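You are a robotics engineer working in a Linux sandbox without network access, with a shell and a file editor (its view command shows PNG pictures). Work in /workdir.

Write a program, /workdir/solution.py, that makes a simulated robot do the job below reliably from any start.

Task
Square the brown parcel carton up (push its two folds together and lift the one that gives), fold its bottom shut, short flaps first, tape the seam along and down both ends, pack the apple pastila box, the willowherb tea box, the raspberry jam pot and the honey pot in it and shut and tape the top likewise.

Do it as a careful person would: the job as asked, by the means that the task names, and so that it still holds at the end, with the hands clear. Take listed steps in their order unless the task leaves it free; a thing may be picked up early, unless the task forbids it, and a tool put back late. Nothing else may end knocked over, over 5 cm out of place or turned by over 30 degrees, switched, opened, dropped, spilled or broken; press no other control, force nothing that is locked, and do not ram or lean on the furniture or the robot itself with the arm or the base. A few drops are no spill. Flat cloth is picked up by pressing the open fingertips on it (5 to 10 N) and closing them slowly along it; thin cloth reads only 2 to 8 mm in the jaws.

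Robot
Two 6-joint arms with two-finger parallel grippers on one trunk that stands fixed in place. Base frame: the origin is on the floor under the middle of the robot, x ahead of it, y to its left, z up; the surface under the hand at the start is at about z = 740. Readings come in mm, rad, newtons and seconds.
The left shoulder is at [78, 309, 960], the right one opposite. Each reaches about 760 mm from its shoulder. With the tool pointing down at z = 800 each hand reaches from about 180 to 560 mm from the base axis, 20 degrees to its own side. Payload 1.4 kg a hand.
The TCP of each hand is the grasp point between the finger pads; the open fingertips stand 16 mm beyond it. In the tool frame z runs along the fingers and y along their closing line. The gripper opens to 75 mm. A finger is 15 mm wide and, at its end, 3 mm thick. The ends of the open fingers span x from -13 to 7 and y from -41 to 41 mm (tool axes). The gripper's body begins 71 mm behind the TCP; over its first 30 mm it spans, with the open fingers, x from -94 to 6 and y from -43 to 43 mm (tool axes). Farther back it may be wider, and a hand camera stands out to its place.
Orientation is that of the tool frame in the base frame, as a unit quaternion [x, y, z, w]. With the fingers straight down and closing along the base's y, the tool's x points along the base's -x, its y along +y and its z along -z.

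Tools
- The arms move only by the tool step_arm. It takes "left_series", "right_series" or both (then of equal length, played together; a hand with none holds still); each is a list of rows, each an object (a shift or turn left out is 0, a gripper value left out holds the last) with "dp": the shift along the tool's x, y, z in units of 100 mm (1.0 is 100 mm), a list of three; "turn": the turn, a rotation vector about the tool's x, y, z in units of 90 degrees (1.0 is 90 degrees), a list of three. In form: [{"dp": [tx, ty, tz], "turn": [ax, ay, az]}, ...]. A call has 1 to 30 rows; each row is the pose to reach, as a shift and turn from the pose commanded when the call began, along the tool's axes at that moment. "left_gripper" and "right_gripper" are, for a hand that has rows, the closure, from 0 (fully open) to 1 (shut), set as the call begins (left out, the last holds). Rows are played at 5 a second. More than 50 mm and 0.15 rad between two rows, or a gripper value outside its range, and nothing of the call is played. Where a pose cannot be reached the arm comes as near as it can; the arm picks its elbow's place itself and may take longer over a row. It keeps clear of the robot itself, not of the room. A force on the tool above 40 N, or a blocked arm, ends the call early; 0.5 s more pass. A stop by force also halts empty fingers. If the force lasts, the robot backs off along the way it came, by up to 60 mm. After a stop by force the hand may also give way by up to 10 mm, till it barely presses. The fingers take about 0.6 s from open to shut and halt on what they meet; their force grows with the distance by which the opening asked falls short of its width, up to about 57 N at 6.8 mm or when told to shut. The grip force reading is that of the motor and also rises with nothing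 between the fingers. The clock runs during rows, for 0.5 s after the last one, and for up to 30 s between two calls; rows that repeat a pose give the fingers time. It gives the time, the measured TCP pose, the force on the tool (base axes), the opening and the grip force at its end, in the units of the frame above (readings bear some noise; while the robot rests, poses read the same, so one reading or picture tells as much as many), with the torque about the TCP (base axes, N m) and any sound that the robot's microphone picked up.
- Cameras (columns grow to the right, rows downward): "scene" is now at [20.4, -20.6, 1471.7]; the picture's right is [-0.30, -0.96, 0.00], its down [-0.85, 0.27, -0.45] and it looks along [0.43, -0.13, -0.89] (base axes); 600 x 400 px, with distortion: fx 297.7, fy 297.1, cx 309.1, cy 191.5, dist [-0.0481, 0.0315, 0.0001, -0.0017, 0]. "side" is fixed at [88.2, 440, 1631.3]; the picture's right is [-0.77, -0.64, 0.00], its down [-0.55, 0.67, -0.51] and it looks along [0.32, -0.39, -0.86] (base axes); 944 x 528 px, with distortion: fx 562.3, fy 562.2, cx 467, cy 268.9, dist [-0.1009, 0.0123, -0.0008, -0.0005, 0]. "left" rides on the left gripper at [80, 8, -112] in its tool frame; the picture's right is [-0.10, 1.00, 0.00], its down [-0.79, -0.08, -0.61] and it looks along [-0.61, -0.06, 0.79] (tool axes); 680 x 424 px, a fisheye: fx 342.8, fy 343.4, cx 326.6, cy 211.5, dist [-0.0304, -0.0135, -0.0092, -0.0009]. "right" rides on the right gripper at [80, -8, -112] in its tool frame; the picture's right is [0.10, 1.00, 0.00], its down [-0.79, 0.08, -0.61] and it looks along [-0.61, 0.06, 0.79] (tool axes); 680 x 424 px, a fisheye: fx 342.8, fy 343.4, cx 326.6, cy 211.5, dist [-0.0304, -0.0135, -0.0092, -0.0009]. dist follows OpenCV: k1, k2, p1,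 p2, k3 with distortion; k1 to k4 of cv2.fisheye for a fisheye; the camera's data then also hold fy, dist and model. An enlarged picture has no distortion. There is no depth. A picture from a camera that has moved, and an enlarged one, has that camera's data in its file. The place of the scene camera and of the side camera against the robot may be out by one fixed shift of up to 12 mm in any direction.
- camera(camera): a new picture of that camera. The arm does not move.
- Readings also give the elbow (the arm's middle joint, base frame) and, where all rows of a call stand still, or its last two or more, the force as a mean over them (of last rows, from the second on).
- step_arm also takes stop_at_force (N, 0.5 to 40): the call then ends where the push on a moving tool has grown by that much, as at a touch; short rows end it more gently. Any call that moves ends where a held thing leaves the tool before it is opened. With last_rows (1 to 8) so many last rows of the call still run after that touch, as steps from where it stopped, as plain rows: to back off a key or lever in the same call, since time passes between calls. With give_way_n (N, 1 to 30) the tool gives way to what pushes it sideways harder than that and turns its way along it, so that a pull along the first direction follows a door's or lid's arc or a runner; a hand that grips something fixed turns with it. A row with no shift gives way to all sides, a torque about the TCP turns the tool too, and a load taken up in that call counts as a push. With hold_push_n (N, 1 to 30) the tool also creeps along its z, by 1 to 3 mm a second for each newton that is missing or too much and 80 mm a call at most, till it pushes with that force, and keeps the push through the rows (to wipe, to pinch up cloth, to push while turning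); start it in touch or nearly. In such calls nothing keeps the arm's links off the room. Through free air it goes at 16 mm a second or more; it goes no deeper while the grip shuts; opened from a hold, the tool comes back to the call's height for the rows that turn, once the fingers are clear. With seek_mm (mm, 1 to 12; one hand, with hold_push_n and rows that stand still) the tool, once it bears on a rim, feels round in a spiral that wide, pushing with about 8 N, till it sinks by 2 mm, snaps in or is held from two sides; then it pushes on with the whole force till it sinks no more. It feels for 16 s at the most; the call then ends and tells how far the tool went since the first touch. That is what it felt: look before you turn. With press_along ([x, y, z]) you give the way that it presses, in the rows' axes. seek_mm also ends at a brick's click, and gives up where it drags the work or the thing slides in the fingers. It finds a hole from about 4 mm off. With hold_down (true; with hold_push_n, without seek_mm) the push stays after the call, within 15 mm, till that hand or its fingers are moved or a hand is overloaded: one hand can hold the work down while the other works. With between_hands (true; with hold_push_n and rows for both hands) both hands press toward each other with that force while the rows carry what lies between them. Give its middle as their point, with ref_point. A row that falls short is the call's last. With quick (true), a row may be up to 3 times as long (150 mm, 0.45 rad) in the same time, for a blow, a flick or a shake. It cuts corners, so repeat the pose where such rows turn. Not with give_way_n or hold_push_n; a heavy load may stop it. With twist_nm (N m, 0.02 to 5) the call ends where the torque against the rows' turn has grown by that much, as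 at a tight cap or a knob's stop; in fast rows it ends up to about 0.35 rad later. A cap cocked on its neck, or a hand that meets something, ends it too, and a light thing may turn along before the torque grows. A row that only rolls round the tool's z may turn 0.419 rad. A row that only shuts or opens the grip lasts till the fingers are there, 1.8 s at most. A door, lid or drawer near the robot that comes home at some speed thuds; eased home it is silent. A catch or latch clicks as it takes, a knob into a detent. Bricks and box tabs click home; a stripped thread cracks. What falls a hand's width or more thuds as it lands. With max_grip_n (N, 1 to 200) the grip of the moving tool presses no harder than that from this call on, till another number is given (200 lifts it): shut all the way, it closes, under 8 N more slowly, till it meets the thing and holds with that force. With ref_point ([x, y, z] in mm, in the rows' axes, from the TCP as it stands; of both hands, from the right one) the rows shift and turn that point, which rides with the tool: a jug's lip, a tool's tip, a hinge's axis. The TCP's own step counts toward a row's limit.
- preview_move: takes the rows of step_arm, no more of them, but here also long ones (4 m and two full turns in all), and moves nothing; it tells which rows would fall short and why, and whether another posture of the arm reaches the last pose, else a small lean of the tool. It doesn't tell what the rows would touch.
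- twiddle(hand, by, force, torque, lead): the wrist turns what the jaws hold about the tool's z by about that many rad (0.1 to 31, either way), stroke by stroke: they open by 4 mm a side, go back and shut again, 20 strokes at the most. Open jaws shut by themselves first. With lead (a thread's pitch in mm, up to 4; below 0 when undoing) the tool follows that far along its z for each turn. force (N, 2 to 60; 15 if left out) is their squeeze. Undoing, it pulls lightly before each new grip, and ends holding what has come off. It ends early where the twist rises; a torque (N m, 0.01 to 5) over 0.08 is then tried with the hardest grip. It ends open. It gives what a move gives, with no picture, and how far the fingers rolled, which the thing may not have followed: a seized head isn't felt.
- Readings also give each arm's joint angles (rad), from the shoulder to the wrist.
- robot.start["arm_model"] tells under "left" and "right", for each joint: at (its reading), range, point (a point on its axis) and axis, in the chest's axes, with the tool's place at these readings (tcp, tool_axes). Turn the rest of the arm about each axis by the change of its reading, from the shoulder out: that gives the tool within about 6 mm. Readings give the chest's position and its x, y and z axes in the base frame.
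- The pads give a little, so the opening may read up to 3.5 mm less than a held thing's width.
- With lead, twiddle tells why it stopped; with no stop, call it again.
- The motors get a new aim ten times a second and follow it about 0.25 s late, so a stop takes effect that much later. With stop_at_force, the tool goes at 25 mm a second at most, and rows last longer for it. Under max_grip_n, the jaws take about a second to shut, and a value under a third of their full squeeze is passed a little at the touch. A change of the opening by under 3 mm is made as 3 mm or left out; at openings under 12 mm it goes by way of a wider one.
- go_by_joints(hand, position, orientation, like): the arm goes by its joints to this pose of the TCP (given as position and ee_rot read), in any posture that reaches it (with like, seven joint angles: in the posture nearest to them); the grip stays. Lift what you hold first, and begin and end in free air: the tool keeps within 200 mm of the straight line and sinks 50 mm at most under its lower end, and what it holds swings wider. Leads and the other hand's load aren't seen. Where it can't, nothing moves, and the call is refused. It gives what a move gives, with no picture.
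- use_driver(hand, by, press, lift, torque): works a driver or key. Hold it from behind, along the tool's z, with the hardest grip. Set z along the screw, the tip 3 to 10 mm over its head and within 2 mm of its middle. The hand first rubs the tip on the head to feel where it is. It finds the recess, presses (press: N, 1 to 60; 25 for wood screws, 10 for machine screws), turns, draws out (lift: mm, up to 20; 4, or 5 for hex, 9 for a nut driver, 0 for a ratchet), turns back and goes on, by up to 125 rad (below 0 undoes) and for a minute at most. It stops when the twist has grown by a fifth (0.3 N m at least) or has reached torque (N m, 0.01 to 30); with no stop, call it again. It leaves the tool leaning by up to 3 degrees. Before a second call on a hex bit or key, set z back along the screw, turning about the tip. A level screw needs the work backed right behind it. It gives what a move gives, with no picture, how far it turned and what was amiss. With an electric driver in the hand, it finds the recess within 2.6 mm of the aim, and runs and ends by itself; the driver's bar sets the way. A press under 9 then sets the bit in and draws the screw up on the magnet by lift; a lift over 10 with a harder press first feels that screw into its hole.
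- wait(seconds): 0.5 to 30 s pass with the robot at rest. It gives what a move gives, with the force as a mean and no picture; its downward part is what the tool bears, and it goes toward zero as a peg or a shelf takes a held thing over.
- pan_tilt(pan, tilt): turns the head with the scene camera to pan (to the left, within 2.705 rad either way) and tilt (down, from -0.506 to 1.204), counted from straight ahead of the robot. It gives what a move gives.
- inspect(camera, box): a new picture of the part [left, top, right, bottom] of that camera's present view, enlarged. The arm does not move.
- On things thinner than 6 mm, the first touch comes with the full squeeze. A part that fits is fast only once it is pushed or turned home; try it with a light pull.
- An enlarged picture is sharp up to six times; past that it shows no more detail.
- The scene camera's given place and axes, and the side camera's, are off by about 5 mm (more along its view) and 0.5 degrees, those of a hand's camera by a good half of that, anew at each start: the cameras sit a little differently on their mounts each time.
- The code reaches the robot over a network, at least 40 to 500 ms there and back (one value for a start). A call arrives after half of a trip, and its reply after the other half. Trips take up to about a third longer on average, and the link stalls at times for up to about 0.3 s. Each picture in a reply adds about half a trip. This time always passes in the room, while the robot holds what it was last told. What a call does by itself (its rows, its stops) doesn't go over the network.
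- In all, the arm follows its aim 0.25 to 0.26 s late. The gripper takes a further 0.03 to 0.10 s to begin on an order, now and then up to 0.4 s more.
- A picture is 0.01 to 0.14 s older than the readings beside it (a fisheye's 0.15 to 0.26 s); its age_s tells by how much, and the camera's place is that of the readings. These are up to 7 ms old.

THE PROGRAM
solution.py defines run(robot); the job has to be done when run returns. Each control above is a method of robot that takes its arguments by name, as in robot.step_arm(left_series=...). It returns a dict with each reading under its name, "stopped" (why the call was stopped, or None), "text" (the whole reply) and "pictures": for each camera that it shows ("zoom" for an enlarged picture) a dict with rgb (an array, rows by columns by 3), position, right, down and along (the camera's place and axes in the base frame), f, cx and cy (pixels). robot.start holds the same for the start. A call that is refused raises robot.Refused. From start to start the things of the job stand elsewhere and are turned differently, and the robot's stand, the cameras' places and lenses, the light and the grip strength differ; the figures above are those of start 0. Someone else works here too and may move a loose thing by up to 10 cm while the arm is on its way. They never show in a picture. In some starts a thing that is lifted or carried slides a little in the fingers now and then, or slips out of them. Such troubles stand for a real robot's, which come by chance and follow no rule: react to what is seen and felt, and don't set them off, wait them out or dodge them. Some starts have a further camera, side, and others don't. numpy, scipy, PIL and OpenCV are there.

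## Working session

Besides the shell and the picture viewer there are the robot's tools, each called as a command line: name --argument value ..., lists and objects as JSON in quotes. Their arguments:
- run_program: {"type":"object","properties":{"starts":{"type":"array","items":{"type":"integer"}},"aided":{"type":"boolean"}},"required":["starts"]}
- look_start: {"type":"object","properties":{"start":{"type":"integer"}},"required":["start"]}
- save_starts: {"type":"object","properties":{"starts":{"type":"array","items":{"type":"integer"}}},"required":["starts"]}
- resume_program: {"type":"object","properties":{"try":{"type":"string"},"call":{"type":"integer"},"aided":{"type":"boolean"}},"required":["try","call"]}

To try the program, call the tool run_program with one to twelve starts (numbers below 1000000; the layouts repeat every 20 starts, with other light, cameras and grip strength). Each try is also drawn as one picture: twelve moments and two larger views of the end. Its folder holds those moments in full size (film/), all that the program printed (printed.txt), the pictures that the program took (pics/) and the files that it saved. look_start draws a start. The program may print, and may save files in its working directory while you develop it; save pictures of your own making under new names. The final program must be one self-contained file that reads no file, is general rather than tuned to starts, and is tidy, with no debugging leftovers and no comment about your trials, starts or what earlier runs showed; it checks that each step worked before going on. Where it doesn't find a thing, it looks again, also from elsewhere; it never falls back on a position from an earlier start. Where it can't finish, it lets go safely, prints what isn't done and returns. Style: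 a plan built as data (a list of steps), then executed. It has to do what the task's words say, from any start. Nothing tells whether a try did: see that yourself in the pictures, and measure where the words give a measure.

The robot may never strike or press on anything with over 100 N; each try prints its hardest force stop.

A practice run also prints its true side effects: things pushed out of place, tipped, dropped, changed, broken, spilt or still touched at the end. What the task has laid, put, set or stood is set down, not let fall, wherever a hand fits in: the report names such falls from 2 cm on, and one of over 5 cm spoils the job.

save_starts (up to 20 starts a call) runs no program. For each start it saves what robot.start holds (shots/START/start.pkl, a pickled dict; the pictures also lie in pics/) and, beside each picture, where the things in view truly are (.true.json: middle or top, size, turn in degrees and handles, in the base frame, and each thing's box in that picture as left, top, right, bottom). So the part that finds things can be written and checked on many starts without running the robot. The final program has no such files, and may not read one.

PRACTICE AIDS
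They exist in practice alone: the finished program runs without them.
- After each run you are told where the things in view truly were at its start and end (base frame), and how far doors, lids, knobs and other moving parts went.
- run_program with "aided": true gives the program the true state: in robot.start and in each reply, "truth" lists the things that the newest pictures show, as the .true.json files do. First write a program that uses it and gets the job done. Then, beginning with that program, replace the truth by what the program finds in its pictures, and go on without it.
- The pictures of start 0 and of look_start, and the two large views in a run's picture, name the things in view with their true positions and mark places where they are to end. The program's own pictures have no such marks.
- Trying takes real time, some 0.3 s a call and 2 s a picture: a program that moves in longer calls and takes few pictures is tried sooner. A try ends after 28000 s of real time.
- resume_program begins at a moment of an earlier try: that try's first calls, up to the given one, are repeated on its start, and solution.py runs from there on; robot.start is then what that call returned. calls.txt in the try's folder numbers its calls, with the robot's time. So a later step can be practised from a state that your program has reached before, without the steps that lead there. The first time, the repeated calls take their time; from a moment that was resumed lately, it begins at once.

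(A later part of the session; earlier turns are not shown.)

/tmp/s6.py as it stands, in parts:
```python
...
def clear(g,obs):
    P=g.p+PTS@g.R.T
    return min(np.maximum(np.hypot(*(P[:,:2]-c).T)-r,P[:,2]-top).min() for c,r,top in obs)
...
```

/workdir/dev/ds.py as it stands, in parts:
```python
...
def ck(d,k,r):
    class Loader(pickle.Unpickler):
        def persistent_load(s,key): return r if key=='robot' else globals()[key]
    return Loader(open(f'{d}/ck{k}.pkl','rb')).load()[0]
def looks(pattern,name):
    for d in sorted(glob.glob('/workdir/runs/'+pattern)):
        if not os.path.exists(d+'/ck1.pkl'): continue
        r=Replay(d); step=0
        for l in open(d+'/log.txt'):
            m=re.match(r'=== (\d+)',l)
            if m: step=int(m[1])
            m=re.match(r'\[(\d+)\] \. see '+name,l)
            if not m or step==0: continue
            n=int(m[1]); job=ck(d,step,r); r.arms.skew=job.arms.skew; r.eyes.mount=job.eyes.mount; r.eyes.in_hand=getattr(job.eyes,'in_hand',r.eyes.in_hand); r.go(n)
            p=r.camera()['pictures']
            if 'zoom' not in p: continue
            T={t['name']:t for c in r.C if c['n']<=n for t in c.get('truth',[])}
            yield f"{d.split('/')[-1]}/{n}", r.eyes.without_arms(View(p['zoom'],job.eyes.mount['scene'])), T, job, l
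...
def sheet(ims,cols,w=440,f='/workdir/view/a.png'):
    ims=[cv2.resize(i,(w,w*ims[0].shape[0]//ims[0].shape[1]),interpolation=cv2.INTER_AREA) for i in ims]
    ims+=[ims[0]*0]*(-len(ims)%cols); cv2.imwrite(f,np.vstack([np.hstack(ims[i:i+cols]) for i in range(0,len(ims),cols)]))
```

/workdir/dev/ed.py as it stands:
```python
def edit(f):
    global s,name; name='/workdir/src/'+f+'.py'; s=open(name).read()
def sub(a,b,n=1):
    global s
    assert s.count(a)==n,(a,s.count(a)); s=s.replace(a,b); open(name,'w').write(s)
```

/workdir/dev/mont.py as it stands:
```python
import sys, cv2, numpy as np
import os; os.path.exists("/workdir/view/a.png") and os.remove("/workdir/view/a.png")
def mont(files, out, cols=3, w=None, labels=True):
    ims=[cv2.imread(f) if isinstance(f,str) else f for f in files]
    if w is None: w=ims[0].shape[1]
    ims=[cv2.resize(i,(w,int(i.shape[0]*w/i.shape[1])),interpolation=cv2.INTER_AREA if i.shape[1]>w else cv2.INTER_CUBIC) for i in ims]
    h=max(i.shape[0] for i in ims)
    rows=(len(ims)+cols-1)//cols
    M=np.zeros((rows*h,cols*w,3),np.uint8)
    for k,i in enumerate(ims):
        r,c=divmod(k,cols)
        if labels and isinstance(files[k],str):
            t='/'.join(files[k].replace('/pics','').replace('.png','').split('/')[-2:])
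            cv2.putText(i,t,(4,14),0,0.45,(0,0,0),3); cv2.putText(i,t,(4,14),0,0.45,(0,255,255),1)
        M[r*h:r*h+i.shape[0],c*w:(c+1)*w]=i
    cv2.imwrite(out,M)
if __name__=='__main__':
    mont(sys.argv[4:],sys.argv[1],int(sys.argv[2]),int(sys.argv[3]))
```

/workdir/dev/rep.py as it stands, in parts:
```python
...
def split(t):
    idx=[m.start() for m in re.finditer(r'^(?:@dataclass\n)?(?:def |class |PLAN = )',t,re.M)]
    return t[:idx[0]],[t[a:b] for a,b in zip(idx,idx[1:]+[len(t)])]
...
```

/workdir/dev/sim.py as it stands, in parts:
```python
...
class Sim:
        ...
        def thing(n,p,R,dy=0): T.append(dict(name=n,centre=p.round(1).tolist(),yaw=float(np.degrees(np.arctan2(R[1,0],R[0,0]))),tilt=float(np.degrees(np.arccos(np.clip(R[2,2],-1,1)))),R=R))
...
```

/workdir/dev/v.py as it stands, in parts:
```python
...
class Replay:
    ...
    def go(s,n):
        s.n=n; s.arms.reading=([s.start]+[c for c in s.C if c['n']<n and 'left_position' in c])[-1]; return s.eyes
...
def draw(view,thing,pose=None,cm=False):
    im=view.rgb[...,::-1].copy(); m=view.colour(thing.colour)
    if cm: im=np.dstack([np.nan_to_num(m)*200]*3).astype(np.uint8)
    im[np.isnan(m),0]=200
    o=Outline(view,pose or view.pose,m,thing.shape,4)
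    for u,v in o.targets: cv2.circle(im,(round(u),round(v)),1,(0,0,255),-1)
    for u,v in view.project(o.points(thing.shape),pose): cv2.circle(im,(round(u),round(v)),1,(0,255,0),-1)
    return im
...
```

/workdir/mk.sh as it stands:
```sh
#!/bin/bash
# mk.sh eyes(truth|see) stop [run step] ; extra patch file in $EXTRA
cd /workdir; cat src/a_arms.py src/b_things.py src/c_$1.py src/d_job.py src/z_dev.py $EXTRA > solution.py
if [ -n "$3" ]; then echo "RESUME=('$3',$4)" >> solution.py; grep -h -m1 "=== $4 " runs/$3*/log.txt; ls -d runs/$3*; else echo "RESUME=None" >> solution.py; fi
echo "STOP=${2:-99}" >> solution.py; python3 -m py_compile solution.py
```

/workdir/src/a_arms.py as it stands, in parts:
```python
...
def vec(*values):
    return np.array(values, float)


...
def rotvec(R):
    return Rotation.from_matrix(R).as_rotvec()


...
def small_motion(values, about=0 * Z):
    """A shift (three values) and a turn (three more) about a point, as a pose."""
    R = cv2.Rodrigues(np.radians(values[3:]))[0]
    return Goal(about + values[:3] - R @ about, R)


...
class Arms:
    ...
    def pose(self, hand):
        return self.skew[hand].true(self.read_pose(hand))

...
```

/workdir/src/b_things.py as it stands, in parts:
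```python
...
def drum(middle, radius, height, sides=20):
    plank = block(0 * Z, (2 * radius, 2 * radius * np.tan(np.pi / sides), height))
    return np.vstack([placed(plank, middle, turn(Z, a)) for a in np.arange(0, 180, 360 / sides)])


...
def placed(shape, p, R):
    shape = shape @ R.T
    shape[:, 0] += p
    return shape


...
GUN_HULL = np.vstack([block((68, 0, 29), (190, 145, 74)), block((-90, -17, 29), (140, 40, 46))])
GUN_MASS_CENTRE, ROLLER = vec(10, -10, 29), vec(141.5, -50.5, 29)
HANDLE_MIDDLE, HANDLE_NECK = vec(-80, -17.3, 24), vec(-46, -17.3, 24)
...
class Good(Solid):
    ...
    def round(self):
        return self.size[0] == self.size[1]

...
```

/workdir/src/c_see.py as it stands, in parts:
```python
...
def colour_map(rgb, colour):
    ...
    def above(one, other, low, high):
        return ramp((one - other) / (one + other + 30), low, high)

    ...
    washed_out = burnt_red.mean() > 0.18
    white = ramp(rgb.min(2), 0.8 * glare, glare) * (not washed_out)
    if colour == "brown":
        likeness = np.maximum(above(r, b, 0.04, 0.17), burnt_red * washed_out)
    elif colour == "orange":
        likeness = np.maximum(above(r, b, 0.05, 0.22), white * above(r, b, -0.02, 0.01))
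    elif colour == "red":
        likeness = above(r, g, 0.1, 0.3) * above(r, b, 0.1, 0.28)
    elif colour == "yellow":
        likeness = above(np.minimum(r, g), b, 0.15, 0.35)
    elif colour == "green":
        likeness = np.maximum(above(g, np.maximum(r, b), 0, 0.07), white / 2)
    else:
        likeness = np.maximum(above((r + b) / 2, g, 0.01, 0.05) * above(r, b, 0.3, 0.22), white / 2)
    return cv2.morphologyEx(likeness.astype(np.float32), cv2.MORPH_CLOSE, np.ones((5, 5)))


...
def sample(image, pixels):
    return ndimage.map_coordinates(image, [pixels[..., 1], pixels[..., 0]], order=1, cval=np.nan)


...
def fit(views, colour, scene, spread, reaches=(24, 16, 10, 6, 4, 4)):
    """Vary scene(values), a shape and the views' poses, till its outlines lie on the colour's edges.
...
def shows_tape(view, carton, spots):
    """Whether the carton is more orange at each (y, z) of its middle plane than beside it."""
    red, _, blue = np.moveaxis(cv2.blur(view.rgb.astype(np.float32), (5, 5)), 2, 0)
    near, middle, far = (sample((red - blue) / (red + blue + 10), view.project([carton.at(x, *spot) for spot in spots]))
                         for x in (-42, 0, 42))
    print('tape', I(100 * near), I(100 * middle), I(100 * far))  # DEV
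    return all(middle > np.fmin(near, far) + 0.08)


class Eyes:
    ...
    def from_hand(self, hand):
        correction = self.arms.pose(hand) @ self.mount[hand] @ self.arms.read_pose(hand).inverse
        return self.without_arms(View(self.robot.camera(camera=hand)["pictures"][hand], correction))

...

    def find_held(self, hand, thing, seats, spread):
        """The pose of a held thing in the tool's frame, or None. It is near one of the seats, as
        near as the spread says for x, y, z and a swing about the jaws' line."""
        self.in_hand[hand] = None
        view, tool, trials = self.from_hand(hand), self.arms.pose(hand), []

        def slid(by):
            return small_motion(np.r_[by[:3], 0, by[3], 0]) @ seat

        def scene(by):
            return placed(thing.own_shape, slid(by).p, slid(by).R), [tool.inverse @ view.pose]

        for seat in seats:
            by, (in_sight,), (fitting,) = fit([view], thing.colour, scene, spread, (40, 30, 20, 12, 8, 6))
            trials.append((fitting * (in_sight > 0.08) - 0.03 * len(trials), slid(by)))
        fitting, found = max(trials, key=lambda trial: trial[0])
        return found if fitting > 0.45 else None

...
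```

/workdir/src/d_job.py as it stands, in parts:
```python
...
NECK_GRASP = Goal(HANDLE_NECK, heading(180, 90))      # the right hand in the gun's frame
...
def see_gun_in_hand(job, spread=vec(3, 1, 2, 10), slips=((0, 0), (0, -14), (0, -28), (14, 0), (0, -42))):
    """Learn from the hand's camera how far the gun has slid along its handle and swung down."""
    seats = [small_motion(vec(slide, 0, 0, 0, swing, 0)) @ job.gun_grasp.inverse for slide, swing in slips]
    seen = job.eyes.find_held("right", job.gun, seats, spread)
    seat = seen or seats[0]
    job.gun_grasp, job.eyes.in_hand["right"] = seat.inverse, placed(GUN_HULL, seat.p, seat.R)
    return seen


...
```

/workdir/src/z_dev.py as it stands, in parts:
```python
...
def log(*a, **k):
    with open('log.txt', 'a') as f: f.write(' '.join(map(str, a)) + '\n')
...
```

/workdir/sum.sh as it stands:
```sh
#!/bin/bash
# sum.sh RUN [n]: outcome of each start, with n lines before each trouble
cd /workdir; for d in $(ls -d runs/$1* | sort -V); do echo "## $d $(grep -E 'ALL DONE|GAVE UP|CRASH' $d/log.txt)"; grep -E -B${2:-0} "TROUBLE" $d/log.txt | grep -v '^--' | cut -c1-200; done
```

run_program --starts '[24]'

```text
start 24: the program ran to its end; ended at 624 s after 280 calls; force stops 0; side effects: none; picture: runs/093_start24/film.png
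truly, at the start (base frame, mm): brown parcel carton middle [437.0, -175.0, 742.0], turned -75.0 degrees; apple pastila box middle [500.0, 108.0, 765.0], turned -76.0 degrees; brown parcel carton inside top [394.0, -187.0, 813.0], turned -75.0 degrees; willowherb tea box middle [582.0, 128.0, 783.0], turned -76.0 degrees; raspberry jam pot middle [404.0, 130.0, 785.0], turned -76.0 degrees; honey pot middle [425.0, 44.0, 785.0], turned -76.0 degrees; brown parcel carton left bottom flap middle [349.0, -168.0, 748.0], turned to 0.0 degrees (shut 90.0, open 0.0); brown parcel carton front bottom flap middle [353.0, -198.0, 742.0], turned to 0.0 degrees (shut 90.0, open 0.0); brown parcel carton left wall middle [429.0, -146.0, 748.0], turned to 2.0 degrees (shut 90.0, open 0.0); brown parcel carton back bottom flap middle [391.0, -333.0, 751.0], turned to 0.0 degrees (shut 90.0, open 0.0); brown parcel carton left top flap middle [508.0, -124.0, 748.0], turned to 0.0 degrees (shut 90.0, open 0.0); brown parcel carton back wall middle [474.0, -310.0, 751.0], turned to 178.0 degrees (shut 90.0, open 0.0); brown parcel carton front top flap middle [520.0, -152.0, 742.0], turned to 0.0 degrees (shut 90.0, open 0.0); brown parcel carton back top flap middle [557.0, -287.0, 751.0], turned to 0.0 degrees (shut 90.0, open 0.0); parcel goods board middle [492.0, 106.0, 744.0], turned -76.0 degrees
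truly, at the end (base frame, mm): brown parcel carton middle [364.0, -183.0, 861.0], turned -91.0 degrees; apple pastila box middle [500.0, 108.0, 765.0], turned -76.0 degrees; brown parcel carton inside top [435.0, -184.0, 906.0], turned -91.0 degrees; willowherb tea box middle [582.0, 128.0, 783.0], turned -76.0 degrees; raspberry jam pot middle [404.0, 130.0, 785.0], turned -76.0 degrees; honey pot middle [425.0, 44.0, 785.0], turned -76.0 degrees; radio tuning knob middle [391.0, -803.0, 946.0], turned to 0.0 degrees (shut 0.0, open 270.0); radio volume knob middle [438.0, -803.0, 946.0], turned to 0.0 degrees (shut 0.0, open 270.0); red tape gun middle [490.0, -564.0, 769.0], turned -15.0 degrees; brown parcel carton right wall middle [434.0, -286.0, 861.0], turned to 89.8 degrees (shut 90.0, open 0.0); radio middle [490.0, -854.0, 986.0], turned 180.0 degrees; brown parcel carton right bottom flap middle [435.0, -251.0, 911.0], turned to 85.1 degrees (shut 90.0, open 0.0); brown parcel carton right top flap middle [434.0, -286.0, 779.0], turned to -0.0 degrees (shut 90.0, open 0.0); brown parcel carton front bottom flap middle [385.0, -183.0, 940.0], turned to 37.4 degrees (shut 90.0, open 0.0)
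truly, parts that move: brown parcel carton left bottom flap turns from 90 (shut) to 0 (open) degrees: 0 at the start, -0.5 to 103.6 on the way, 85.4 at the end; brown parcel carton front bottom flap turns from 90 (shut) to 0 (open) degrees: 0 at the start, -1 to 74.6 on the way, 37.4 at the end; brown parcel carton left wall turns from 90 (shut) to 0 (open) degrees: 2 at the start, 2 to 135 on the way, 89.8 at the end; brown parcel carton back bottom flap turns from 90 (shut) to 0 (open) degrees: 0 at the start, -3.4 to 76.3 on the way, 35 at the end; brown parcel carton left top flap turns from 90 (shut) to 0 (open) degrees: 0 at the start, 0 to 0.2 on the way, 0.2 at the end; brown parcel carton back wall turns from 90 (shut) to 0 (open) degrees: 178 at the start, 45 to 178 on the way, 90.2 at the end; brown parcel carton front top flap turns from 90 (shut) to 0 (open) degrees: 0 at the start, -0.6 to 2.3 on the way, -0.1 at the end; brown parcel carton back top flap turns from 90 (shut) to 0 (open) degrees: 0 at the start, -1.1 to 3.4 on the way, 0.8 at the end
shut and tape the bottom: the tape gun has slid in the fingers
shut and tape the bottom: the tape gun has slid in the fingers
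shut and tape the bottom: the tape gun has slid in the fingers
shut and tape the bottom: the tape gun has slid in the fingers
shut and tape the bottom: the tape gun has slid in the fingers
Not done: shut and tape the bottom; turn the carton upright; pack the apple pastila box; pack the willowherb tea box; pack the raspberry jam pot; pack the honey pot; shut and tape the top
```

```bash
cd /workdir; ls runs/093_start24/pics | tail -30 | tr '\n' ' '
```

```text
249_right.json 249_right.png 252_right.json 252_right.png 265_zoom.json 265_zoom.png 266_zoom.json 266_zoom.png 268_zoom.json 268_zoom.png 273_right.json 273_right.png 276_right.json 276_right.png 289_zoom.json 289_zoom.png 290_zoom.json 290_zoom.png 292_zoom.json 292_zoom.png 296_right.json 296_right.png 299_right.json 299_right.png 312_zoom.json 312_zoom.png 314_zoom.json 314_zoom.png 324_zoom.json 324_zoom.png 
```

```bash
cd /workdir && python3 dev/mont.py view/a.png 4 400 $(ls runs/093_start24/pics/*_right.png | tail -10) runs/090_start21/v165_right.png runs/089_start18/v166_right.png; cat dev/held.py; cat runs/093_start24/pics/252_right.json; sed -n 195,200p runs/093_start24/calls.txt | cut -c1-200
```

```text
exec(open('/workdir/dev/ds.py').read())
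ims=[]
for a in sys.argv[1:]:
    d,ns=a.split(':'); d='runs/'+d; r=Replay(d); job=ck(d,1,r); r.arms.skew=job.arms.skew; r.eyes.mount=job.eyes.mount
    seat=Goal(HANDLE_NECK, heading(180, 90)).inverse
    for k,n in enumerate(map(int,ns.split(','))):
        FITS.clear(); r.go(n); s=r.eyes.find_held('right',Gun,seat,vec(2,1,2,8) if k else vec(6,3,5,.5),(0,-14,-28) if k else (0,))
        if s is None: print(a,n,'none',[f[2] for f in FITS]); s=seat
        m=s@seat.inverse; print(a,n,m.p,np.degrees(rotvec(m.R)),[(f[0],round(f[2][0],2)) for f in FITS]); seat=s
        v=r.eyes.from_hand('right'); P=r.arms.pose('right')@s
        class T: colour='orange'; shape=placed(Gun.own_shape,P.p,P.R)
        ims.append(draw(v,T))
sheet(ims,3,500)
{"position": [335.8, -478.2, 1039.2], "right": [0.0275, 0.9971, -0.0707], "down": [-0.5878, 0.0733, 0.8057], "along": [0.8086, 0.0194, 0.5881], "f": 342.8, "cx": 326.6, "cy": 211.5, "fy": 343.4, "dist": [-0.0304, -0.0135, -0.0092, -0.0009], "model": "fisheye", "age_s": 0.213}195 454.4 s step_arm
196 456.1 s step_arm
197 457.7 s step_arm
198 459.2 s step_arm
199 461.1 s step_arm
200 462.5 s step_arm
```

View /workdir/view/a.png

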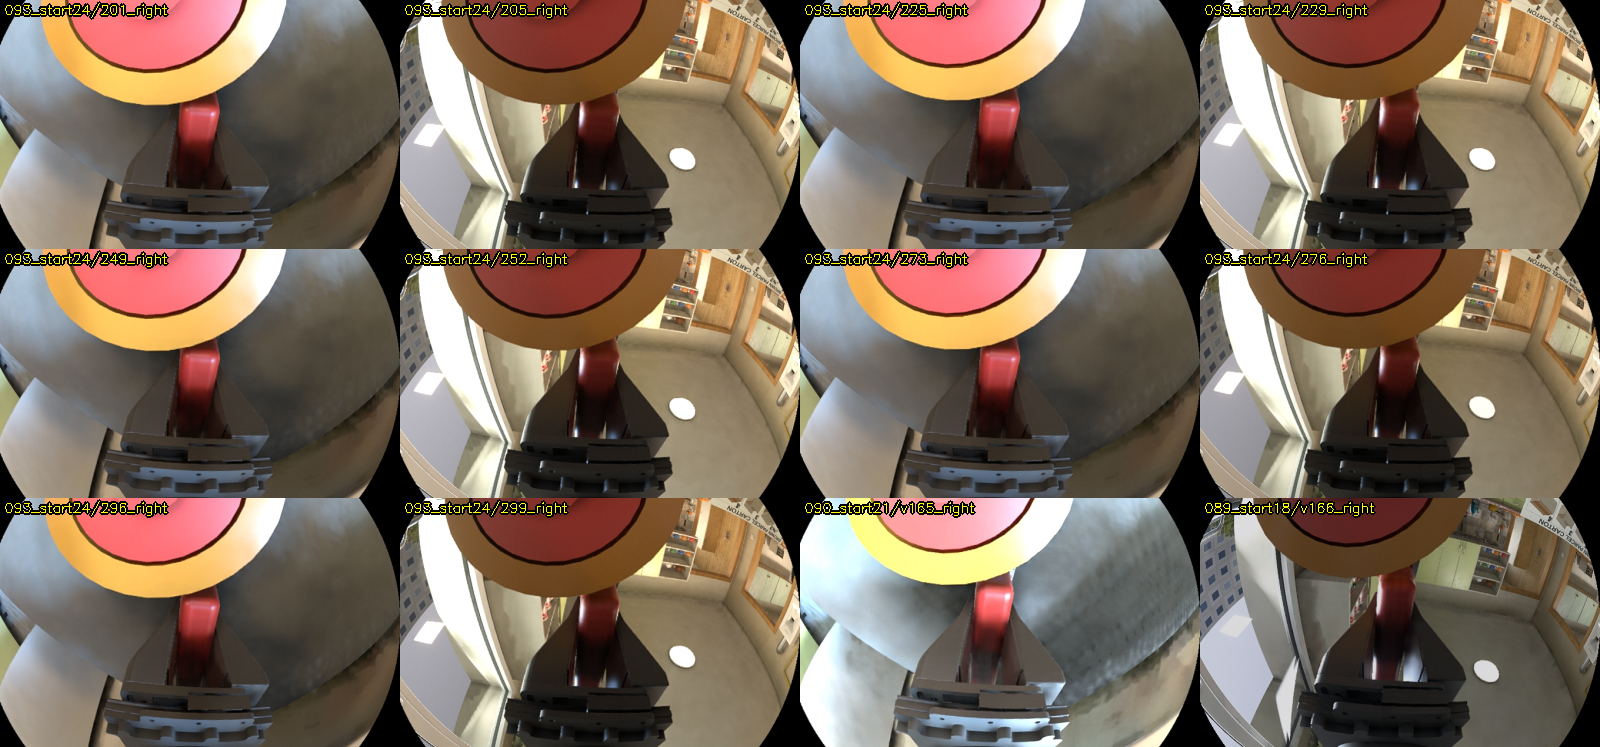

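```bash
cd /workdir && python3 - <<'E'
exec(open('/workdir/dev/ed.py').read()); edit('c_see')
sub('''    elif colour == "yellow":''','''    elif colour == "crimson":
        likeness = above((r + b) / 2, g, 0.03, 0.11)
    elif colour == "yellow":''')
sub('''    def find_held(self, hand, thing, seats, spread):
        """The pose of a held thing in''','''    def find_held(self, hand, shape, colour, seats, spread):
        """The pose of a held shape in''')
sub('placed(thing.own_shape, slid(by).p','placed(shape, slid(by).p')
sub('fit([view], thing.colour, scene, spread, (40','fit([view], colour, scene, spread, (40')
E
cat > dev/held.py <<'E'
exec(open('/workdir/dev/ds.py').read())
def pairs():
  for d in sorted(glob.glob('runs/08[3-9]_*')+glob.glob('runs/09*_*')+glob.glob('runs/1*_*')):
    if not os.path.exists(d+'/log.txt'): continue
    ns=[(int(l[1:l.index(']')]),l.split()[3]) for l in open(d+'/log.txt') if '. held' in l]
    if not ns: continue
    r=Replay(d); job=ck(d,max(int(f.split('ck')[-1][:-4]) for f in glob.glob(d+'/ck*.pkl')),r); r.arms.skew=job.arms.skew; r.eyes.mount=job.eyes.mount
    for k in range(0,len(ns)-1,2): yield d,r,ns[k:k+2],(None,None)
    if '090_' in d:
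      fs=sorted(glob.glob('runs/093_start24/pics/*_right.png'))[-4:]
      for k in (0,2): yield 'runs/093',r,ns[:2],fs[k:k+2]
ims=[]; cam=Replay.camera
HUB=drum(vec(35.5,7.5,float(sys.argv[2])),float(sys.argv[1]),1,36)
for d,r,ns,fs in pairs():
    seat=NECK_GRASP.inverse; o=''
    for k,((n,old),f) in enumerate(zip(ns,fs)):
        def camera(s,**kw):
            p=cam(s)
            if f: p['pictures']['right']['rgb']=cv2.imread(f)[...,::-1].copy()
            return p
        Replay.camera=camera
        slips=((0, 0), (0, -14), (0, -28), (14, 0), (0, -42)) if k else [(0,0),(12,0)]
        FITS.clear(); r.go(n); s=r.eyes.find_held('right',HUB,'crimson',[small_motion(vec(a,0,0,0,b,0))@seat for a,b in slips],vec(3,1,2,10) if k else vec(6,3,5,.5))
        seat=s or seat; m=seat@NECK_GRASP; o+=f" | {old} {m.p.round().astype(int)}{np.degrees(rotvec(m.R))[1]:.0f} {'' if s else 'NONE'} {max(f[2][0] for f in FITS):.2f}"
        v=r.eyes.from_hand('right'); P=r.arms.pose('right')@seat
        class T: colour='crimson'; shape=placed(HUB,P.p,P.R)
        if k and (f or abs(rotvec(m.R)[1])>0.1 or not s): ims.append(draw(v,T))
    print(d[5:],o)
sheet(ims[:9],3,480)
E
python3 dev/held.py 38 53
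```

```text
083_start16  | (6,-3,-1)(0,0,0) [ 7 -2  0]-0  1.00 | (7,-3,0)(0,-2,0) [ 7 -3  0]-2  1.00
083_start16  | (7,-4,-1)(0,-2,0) [ 7 -3  4]-0  1.00 | (6,-3,0)(0,0,0) [ 7 -2  4]2  1.00
083_start16  | (16,-3,4)(0,-23,0) [22  0  3]-0  0.50 | (14,-3,9)(0,-35,0) [13  0 11]-20  0.83
084_start16  | (5,-4,-1)(0,0,0) [ 5 -3  0]-0  1.00 | (11,-3,4)(0,-27,0) [ 9 -3  4]-28  1.00
084_start16  | (6,-3,-3)(0,0,0) [ 6 -2 -2]0  1.00 | None [12 -3  2]-28  1.00
084_start16  | (7,-2,-1)(0,0,0) [ 7 -2  0]-0  1.00 | (7,-2,-1)(0,0,0) [ 6 -2  0]-0  1.00
085_start20  | (5,-3,-2)(0,0,0) [ 5 -2 -1]0  1.00 | (10,-3,3)(0,-24,0) [ 6 -3  3]-32  1.00
085_start20  | (6,-3,-2)(0,0,0) [ 6 -3 -1]0  1.00 | (14,-3,5)(0,-21,0) [ 8 -3  4]-35  1.00
085_start20  | (5,-2,-2)(0,0,0) [ 6 -2 -2]0  1.00 | (5,-2,-3)(0,-1,0) [ 5 -3 -2]0  1.00
085_start22  | (7,-3,0)(0,0,0) [ 8 -3  1]-0  1.00 | (7,-3,1)(0,0,0) [ 8 -2  1]-1  1.00
085_start22  | (8,-4,1)(0,-5,0) [10 -3  7]-0  1.00 | (3,-3,0)(0,0,0) [ 5 -3  6]4  1.00
085_start23  | (5,-3,-2)(0,0,0) [ 5 -2  0]-0  1.00 | (5,-3,-2)(0,0,0) [ 6 -3 -1]1  1.00
085_start23  | (5,-2,0)(0,0,0) [ 5 -1  2]-0  1.00 | (5,-3,-1)(0,-1,0) [ 5 -3  1]0  1.00
089_start18  | (10,1,2)(0,0,0) [10  1  4]-0  1.00 | (10,0,2)(0,-1,0) [10  0  3]0  1.00
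089_start18  | (11,0,2)(0,0,0) [11  1  4]-0  1.00 | (11,0,2)(0,-1,0) [11  0  4]0  1.00
090_start21  | (8,-1,1)(0,0,0) [8 0 4]-0  1.00 | (7,-1,1)(0,-1,0) [ 7 -1  3]-0  1.00
090_start21  | (8,0,2)(0,0,0) [ 7 -1  6]-0  1.00 | (7,-1,2)(0,-2,0) [ 7 -1  6]0  1.00
093  | (8,-1,1)(0,0,0) [ 4  2 -3]0  1.00 | (7,-1,1)(0,-1,0) [ 4  2 -3]0  1.00
093  | (8,-1,1)(0,0,0) [ 4  3 -2]0  1.00 | (7,-1,1)(0,-1,0) [ 3  3 -2]0  1.00
```

View /workdir/view/a.png

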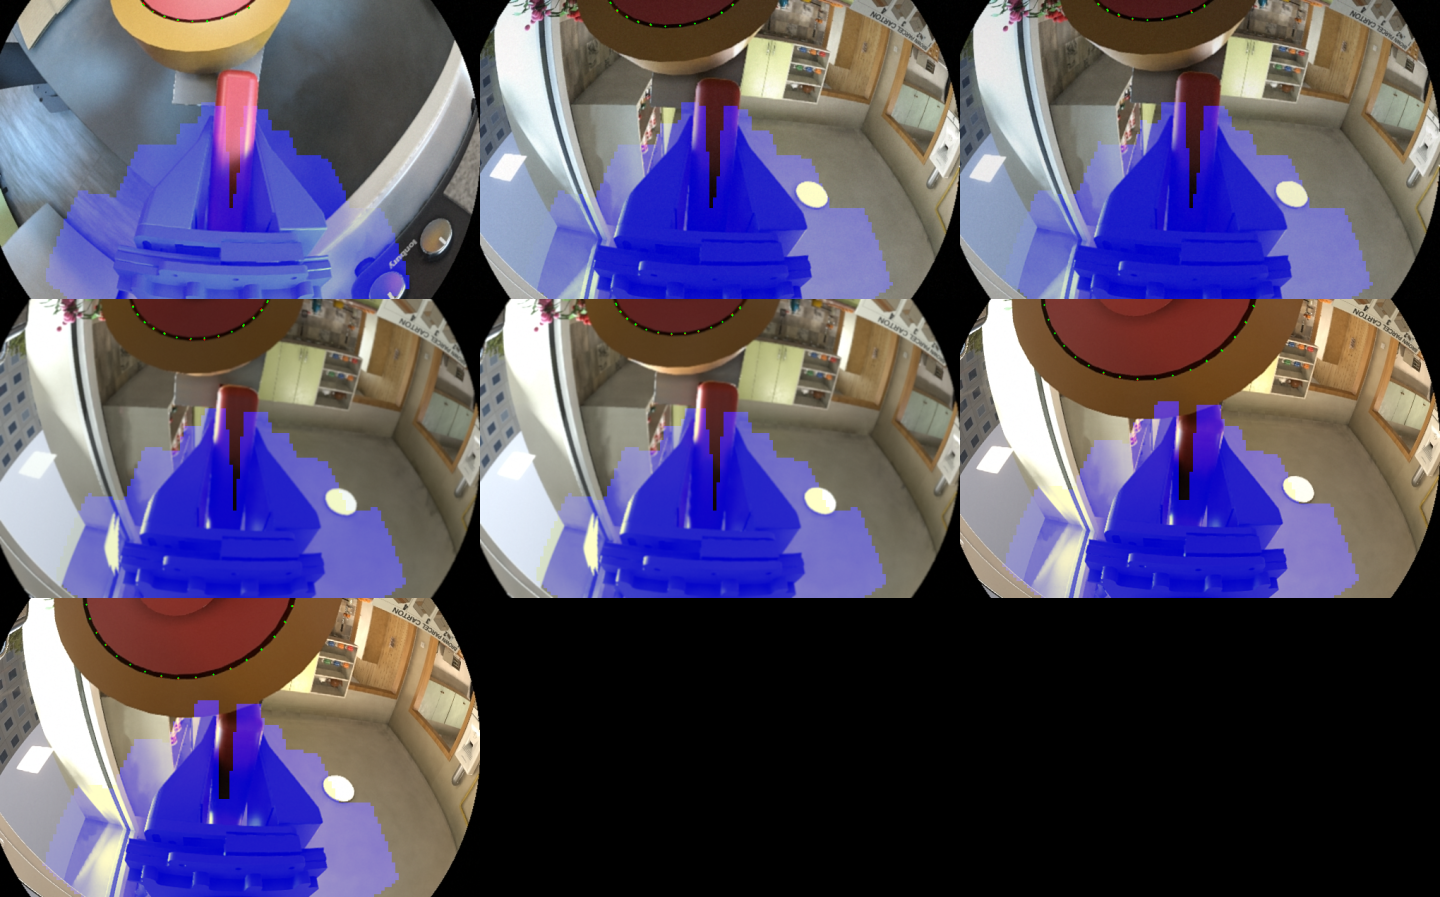

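```bash
cd /workdir && python3 - <<'E'
exec(open('/workdir/dev/ed.py').read()); edit('b_things')
sub('''GUN_MASS_CENTRE, ROLLER =''','''GUN_HUB = drum(vec(35.5, 7.5, 53), 37.4, 1, 36)
GUN_MASS_CENTRE, ROLLER =''')
edit('d_job')
sub('find_held("right", job.gun, seats, spread)','find_held("right", GUN_HUB, "crimson", seats, spread)')
sub('''Learn from the hand's camera how far''','''Learn from the hub of its roll how far''')
edit('c_see')
sub('''sample((red - blue) / (red + blue + 10), view''','''sample(np.log((red + 5) / (blue + 5)), view''')
sub('np.fmin(near, far) + 0.08)','np.fmin(near, far) + 0.13)')
E
./mk.sh see
```

```text
(no output)
```

run_program --starts '[24,1031,25,26]' --aided true

```text
start 24: the program ran to its end; ended at 1036 s after 444 calls; force stops 0; side effects: apple pastila box was let fall 2 cm into its place; picture: runs/094_start24/film.png
truly, at the start (base frame, mm): brown parcel carton middle [437.0, -175.0, 742.0], turned -75.0 degrees; apple pastila box middle [500.0, 108.0, 765.0], turned -76.0 degrees; brown parcel carton inside top [394.0, -187.0, 813.0], turned -75.0 degrees; willowherb tea box middle [582.0, 128.0, 783.0], turned -76.0 degrees; raspberry jam pot middle [404.0, 130.0, 785.0], turned -76.0 degrees; honey pot middle [425.0, 44.0, 785.0], turned -76.0 degrees; brown parcel carton left bottom flap middle [349.0, -168.0, 748.0], turned to 0.0 degrees (shut 90.0, open 0.0); brown parcel carton front bottom flap middle [353.0, -198.0, 742.0], turned to 0.0 degrees (shut 90.0, open 0.0); brown parcel carton left wall middle [429.0, -146.0, 748.0], turned to 2.0 degrees (shut 90.0, open 0.0); brown parcel carton back bottom flap middle [391.0, -333.0, 751.0], turned to 0.0 degrees (shut 90.0, open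 0.0); brown parcel carton left top flap middle [508.0, -124.0, 748.0], turned to 0.0 degrees (shut 90.0, open 0.0); brown parcel carton back wall middle [474.0, -310.0, 751.0], turned to 178.0 degrees (shut 90.0, open 0.0); brown parcel carton front top flap middle [520.0, -152.0, 742.0], turned to 0.0 degrees (shut 90.0, open 0.0); brown parcel carton back top flap middle [557.0, -287.0, 751.0], turned to 0.0 degrees (shut 90.0, open 0.0); parcel goods board middle [492.0, 106.0, 744.0], turned -76.0 degrees
truly, at the end (base frame, mm): brown parcel carton middle [508.0, -179.0, 792.0], turned -86.0 degrees; apple pastila box middle [401.0, -144.0, 765.0], turned -85.0 degrees; brown parcel carton inside top [436.0, -184.0, 748.0], turned -86.0 degrees; willowherb tea box middle [456.0, -127.0, 782.0], turned -92.0 degrees; raspberry jam pot middle [407.0, -242.0, 784.0], turned -52.0 degrees; honey pot middle [471.0, -235.0, 784.0], turned 127.0 degrees; radio tuning knob middle [391.0, -803.0, 946.0], turned to 0.0 degrees (shut 0.0, open 270.0); radio volume knob middle [438.0, -803.0, 946.0], turned to 0.0 degrees (shut 0.0, open 270.0); red tape gun middle [489.0, -564.0, 769.0], turned -15.0 degrees; radio middle [490.0, -854.0, 986.0], turned 180.0 degrees; brown parcel carton right wall middle [443.0, -286.0, 792.0], turned to 90.0 degrees (shut 90.0, open 0.0); brown parcel carton right top flap middle [441.0, -250.0, 839.0], turned to 90.0 degrees (shut 90.0, open 0.0)
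truly, parts that move: brown parcel carton left bottom flap turns from 90 (shut) to 0 (open) degrees: 0 at the start, -0.7 to 102.4 on the way, 89.7 at the end; brown parcel carton front bottom flap turns from 90 (shut) to 0 (open) degrees: 0 at the start, -0.6 to 90.4 on the way, 90 at the end; brown parcel carton left wall turns from 90 (shut) to 0 (open) degrees: 2 at the start, 2 to 135 on the way, 90 at the end; brown parcel carton back bottom flap turns from 90 (shut) to 0 (open) degrees: 0 at the start, -2.8 to 90.3 on the way, 90 at the end; brown parcel carton left top flap turns from 90 (shut) to 0 (open) degrees: 0 at the start, -2.5 to 104.7 on the way, 90 at the end; brown parcel carton back wall turns from 90 (shut) to 0 (open) degrees: 178 at the start, 45 to 178 on the way, 90 at the end; brown parcel carton front top flap turns from 90 (shut) to 0 (open) degrees: 0 at the start, -1.7 to 90.3 on the way, 90.3 at the end; brown parcel carton back top flap turns from 90 (shut) to 0 (open) degrees: 0 at the start, -1.3 to 90.3 on the way, 90.3 at the end

start 1031: the program ran to its end; ended at 1096 s after 479 calls; force stops 0; side effects: none; picture: runs/094_start1031/film.png
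truly, at the start (base frame, mm): brown parcel carton middle [467.0, -141.0, 742.0], turned -90.0 degrees; apple pastila box middle [506.0, 104.0, 765.0], turned -118.0 degrees; brown parcel carton inside top [423.0, -141.0, 813.0], turned -90.0 degrees; willowherb tea box middle [580.0, 65.0, 783.0], turned -118.0 degrees; raspberry jam pot middle [449.0, 184.0, 785.0], turned -118.0 degrees; honey pot middle [408.0, 107.0, 785.0], turned -118.0 degrees; brown parcel carton left bottom flap middle [385.0, -111.0, 748.0], turned to 0.0 degrees (shut 90.0, open 0.0); brown parcel carton front bottom flap middle [381.0, -142.0, 742.0], turned to 0.0 degrees (shut 90.0, open 0.0); brown parcel carton back bottom flap middle [381.0, -281.0, 751.0], turned to 0.0 degrees (shut 90.0, open 0.0); brown parcel carton right bottom flap middle [385.0, -312.0, 744.0], turned to -0.0 degrees (shut 90.0, open 0.0); brown parcel carton left wall middle [467.0, -111.0, 748.0], turned to 2.0 degrees (shut 90.0, open 0.0); brown parcel carton back wall middle [468.0, -281.0, 751.0], turned to 178.0 degrees (shut 90.0, open 0.0); brown parcel carton right wall middle [468.0, -312.0, 744.0], turned to 2.0 degrees (shut 90.0, open 0.0); brown parcel carton left top flap middle [550.0, -111.0, 748.0], turned to 0.0 degrees (shut 90.0, open 0.0); brown parcel carton front top flap middle [554.0, -141.0, 742.0], turned to 0.0 degrees (shut 90.0, open 0.0); brown parcel carton back top flap middle [554.0, -281.0, 751.0], turned to 0.0 degrees (shut 90.0, open 0.0)
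truly, at the end (base frame, mm): brown parcel carton middle [511.0, -184.0, 792.0], turned -93.0 degrees; apple pastila box middle [410.0, -135.0, 765.0], turned -94.0 degrees; brown parcel carton inside top [439.0, -181.0, 748.0], turned -93.0 degrees; willowherb tea box middle [472.0, -127.0, 782.0], turned -92.0 degrees; raspberry jam pot middle [400.0, -237.0, 784.0], turned -104.0 degrees; honey pot middle [473.0, -239.0, 784.0], turned 76.0 degrees; red tape gun middle [411.0, -706.0, 789.0], turned 105.0 degrees; radio tuning knob middle [392.0, -802.0, 946.0], turned to 0.0 degrees (shut 0.0, open 270.0); radio volume knob middle [438.0, -802.0, 946.0], turned to 0.0 degrees (shut 0.0, open 270.0); radio middle [490.0, -854.0, 986.0], turned -180.0 degrees; brown parcel carton right wall middle [434.0, -283.0, 792.0], turned to 89.9 degrees (shut 90.0, open 0.0); brown parcel carton right top flap middle [436.0, -247.0, 839.0], turned to 90.0 degrees (shut 90.0, open 0.0)
truly, parts that move: brown parcel carton left bottom flap turns from 90 (shut) to 0 (open) degrees: 0 at the start, -1 to 104.6 on the way, 89.7 at the end; brown parcel carton front bottom flap turns from 90 (shut) to 0 (open) degrees: 0 at the start, -1.5 to 90.3 on the way, 90 at the end; brown parcel carton back bottom flap turns from 90 (shut) to 0 (open) degrees: 0 at the start, -4.4 to 90.3 on the way, 90 at the end; brown parcel carton right bottom flap turns from 90 (shut) to 0 (open) degrees: -0 at the start, -0 to 110.3 on the way, 89.7 at the end; brown parcel carton left wall turns from 90 (shut) to 0 (open) degrees: 2 at the start, 2 to 135 on the way, 89.9 at the end; brown parcel carton back wall turns from 90 (shut) to 0 (open) degrees: 178 at the start, 45 to 178 on the way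, 90.1 at the end; brown parcel carton right wall turns from 90 (shut) to 0 (open) degrees: 2 at the start, 2 to 135 on the way, 89.9 at the end; brown parcel carton left top flap turns from 90 (shut) to 0 (open) degrees: 0 at the start, -1.8 to 105.5 on the way, 90 at the end

start 25: the program ran to its end; ended at 948 s after 445 calls; force stops 0; side effects: none; picture: runs/094_start25/film.png
truly, at the start (base frame, mm): brown parcel carton middle [449.0, -179.0, 742.0], turned -74.0 degrees; apple pastila box middle [529.0, 120.0, 765.0], turned -107.0 degrees; brown parcel carton inside top [406.0, -191.0, 813.0], turned -74.0 degrees; willowherb tea box middle [609.0, 95.0, 783.0], turned -107.0 degrees; raspberry jam pot middle [458.0, 188.0, 785.0], turned -107.0 degrees; honey pot middle [432.0, 104.0, 785.0], turned -107.0 degrees; brown parcel carton left bottom flap middle [362.0, -172.0, 748.0], turned to 0.0 degrees (shut 90.0, open 0.0); brown parcel carton front bottom flap middle [366.0, -202.0, 742.0], turned to 0.0 degrees (shut 90.0, open 0.0); brown parcel carton left wall middle [441.0, -150.0, 748.0], turned to 2.0 degrees (shut 90.0, open 0.0); brown parcel carton back bottom flap middle [404.0, -336.0, 751.0], turned to 0.0 degrees (shut 90.0, open 0.0); brown parcel carton left top flap middle [521.0, -128.0, 748.0], turned to 0.0 degrees (shut 90.0, open 0.0); brown parcel carton front top flap middle [533.0, -156.0, 742.0], turned to 0.0 degrees (shut 90.0, open 0.0); brown parcel carton right bottom flap middle [415.0, -364.0, 744.0], turned to -0.0 degrees (shut 90.0, open 0.0); brown parcel carton back wall middle [487.0, -313.0, 751.0], turned to 178.0 degrees (shut 90.0, open 0.0); brown parcel carton right wall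 middle [495.0, -343.0, 744.0], turned to 2.0 degrees (shut 90.0, open 0.0)
truly, at the end (base frame, mm): brown parcel carton middle [509.0, -184.0, 792.0], turned -89.0 degrees; apple pastila box middle [402.0, -141.0, 765.0], turned -89.0 degrees; brown parcel carton inside top [438.0, -185.0, 748.0], turned -89.0 degrees; willowherb tea box middle [462.0, -129.0, 782.0], turned -92.0 degrees; raspberry jam pot middle [406.0, -245.0, 784.0], turned -89.0 degrees; honey pot middle [472.0, -241.0, 784.0], turned 98.0 degrees; radio tuning knob middle [392.0, -802.0, 946.0], turned to 0.0 degrees (shut 0.0, open 270.0); radio volume knob middle [438.0, -802.0, 946.0], turned to 0.0 degrees (shut 0.0, open 270.0); red tape gun middle [493.0, -537.0, 769.0], turned -19.0 degrees; radio middle [490.0, -854.0, 986.0], turned -180.0 degrees; brown parcel carton right wall middle [439.0, -287.0, 792.0], turned to 90.0 degrees (shut 90.0, open 0.0); brown parcel carton right top flap middle [439.0, -251.0, 839.0], turned to 90.0 degrees (shut 90.0, open 0.0)
truly, parts that move: brown parcel carton left bottom flap turns from 90 (shut) to 0 (open) degrees: 0 at the start, -0.2 to 100.6 on the way, 89.7 at the end; brown parcel carton front bottom flap turns from 90 (shut) to 0 (open) degrees: 0 at the start, -0.7 to 90.3 on the way, 90 at the end; brown parcel carton left wall turns from 90 (shut) to 0 (open) degrees: 2 at the start, 2 to 135 on the way, 90 at the end; brown parcel carton back bottom flap turns from 90 (shut) to 0 (open) degrees: 0 at the start, -3.9 to 90.3 on the way, 90 at the end; brown parcel carton left top flap turns from 90 (shut) to 0 (open) degrees: 0 at the start, 0 to 104.1 on the way, 90 at the end; brown parcel carton front top flap turns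 from 90 (shut) to 0 (open) degrees: 0 at the start, -2.5 to 90.3 on the way, 90.3 at the end; brown parcel carton right bottom flap turns from 90 (shut) to 0 (open) degrees: -0 at the start, -0 to 108 on the way, 89.7 at the end; brown parcel carton back wall turns from 90 (shut) to 0 (open) degrees: 178 at the start, 45 to 178 on the way, 90 at the end

start 26: the program ran to its end; ended at 984 s after 440 calls; force stops 0; side effects: none; picture: runs/094_start26/film.png
truly, at the start (base frame, mm): brown parcel carton middle [432.0, -151.0, 742.0], turned -80.0 degrees; apple pastila box middle [479.0, 97.0, 765.0], turned -73.0 degrees; brown parcel carton inside top [388.0, -159.0, 813.0], turned -80.0 degrees; willowherb tea box middle [560.0, 122.0, 783.0], turned -73.0 degrees; raspberry jam pot middle [382.0, 113.0, 785.0], turned -73.0 degrees; honey pot middle [408.0, 29.0, 785.0], turned -73.0 degrees; brown parcel carton left bottom flap middle [346.0, -136.0, 748.0], turned to 0.0 degrees (shut 90.0, open 0.0); brown parcel carton front bottom flap middle [347.0, -166.0, 742.0], turned to 0.0 degrees (shut 90.0, open 0.0); brown parcel carton left wall middle [427.0, -121.0, 748.0], turned to 2.0 degrees (shut 90.0, open 0.0); brown parcel carton back bottom flap middle [372.0, -304.0, 751.0], turned to 0.0 degrees (shut 90.0, open 0.0); brown parcel carton right bottom flap middle [381.0, -333.0, 744.0], turned to -0.0 degrees (shut 90.0, open 0.0); brown parcel carton back wall middle [457.0, -288.0, 751.0], turned to 178.0 degrees (shut 90.0, open 0.0); brown parcel carton left top flap middle [508.0, -106.0, 748.0], turned to 0.0 degrees (shut 90.0, open 0.0); brown parcel carton right wall middle [462.0, -318.0, 744.0], turned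 to 2.0 degrees (shut 90.0, open 0.0); brown parcel carton front top flap middle [517.0, -135.0, 742.0], turned to 0.0 degrees (shut 90.0, open 0.0); brown parcel carton back top flap middle [542.0, -273.0, 751.0], turned to 0.0 degrees (shut 90.0, open 0.0)
truly, at the end (base frame, mm): brown parcel carton middle [518.0, -182.0, 792.0], turned -90.0 degrees; apple pastila box middle [415.0, -138.0, 765.0], turned -90.0 degrees; brown parcel carton inside top [446.0, -182.0, 748.0], turned -90.0 degrees; willowherb tea box middle [470.0, -127.0, 782.0], turned -93.0 degrees; raspberry jam pot middle [412.0, -239.0, 784.0], turned -56.0 degrees; honey pot middle [473.0, -238.0, 784.0], turned 124.0 degrees; radio tuning knob middle [392.0, -802.0, 946.0], turned to 0.0 degrees (shut 0.0, open 270.0); radio volume knob middle [438.0, -802.0, 946.0], turned to 0.0 degrees (shut 0.0, open 270.0); red tape gun middle [449.0, -575.0, 769.0], turned -6.0 degrees; radio middle [490.0, -854.0, 986.0], turned -180.0 degrees; brown parcel carton right wall middle [446.0, -284.0, 792.0], turned to 89.8 degrees (shut 90.0, open 0.0); brown parcel carton right top flap middle [446.0, -248.0, 839.0], turned to 90.0 degrees (shut 90.0, open 0.0)
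truly, parts that move: brown parcel carton left bottom flap turns from 90 (shut) to 0 (open) degrees: 0 at the start, -1.1 to 105.1 on the way, 89.7 at the end; brown parcel carton front bottom flap turns from 90 (shut) to 0 (open) degrees: 0 at the start, -0.9 to 90.3 on the way, 90 at the end; brown parcel carton left wall turns from 90 (shut) to 0 (open) degrees: 2 at the start, 2 to 135 on the way, 89.8 at the end; brown parcel carton back bottom flap turns from 90 (shut) to 0 (open) degrees: 0 at the start, -4.1 to 90.3 on the way, 90 at the end; brown parcel carton right bottom flap turns from 90 (shut) to 0 (open) degrees: -0 at the start, -0 to 110.8 on the way, 89.7 at the end; brown parcel carton back wall turns from 90 (shut) to 0 (open) degrees: 178 at the start, 45 to 178 on the way, 90.2 at the end; brown parcel carton left top flap turns from 90 (shut) to 0 (open) degrees: 0 at the start, 0 to 105.1 on the way, 90 at the end; brown parcel carton right wall turns from 90 (shut) to 0 (open) degrees: 2 at the start, 2 to 135 on the way, 89.8 at the end
```

```bash
cd /workdir; ./sum.sh 094
```

```text
## runs/094_start24 === 48 @442 ALL DONE t=1032
## runs/094_start25 === 48 @443 ALL DONE t=945
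## runs/094_start26 === 48 @438 ALL DONE t=980
## runs/094_start1031 GAVE UP
TROUBLE shut and tape the top: a move was stopped (stopped in row 4 (right hand): the held thing left the tool; the commanded pose is now the measured one)
TROUBLE shut and tape the top: the tape gun is not seen as it should be
TROUBLE shut and tape the top: the tape gun is not seen as it should be
TROUBLE shut and tape the top: the tape gun is not seen as it should be
```

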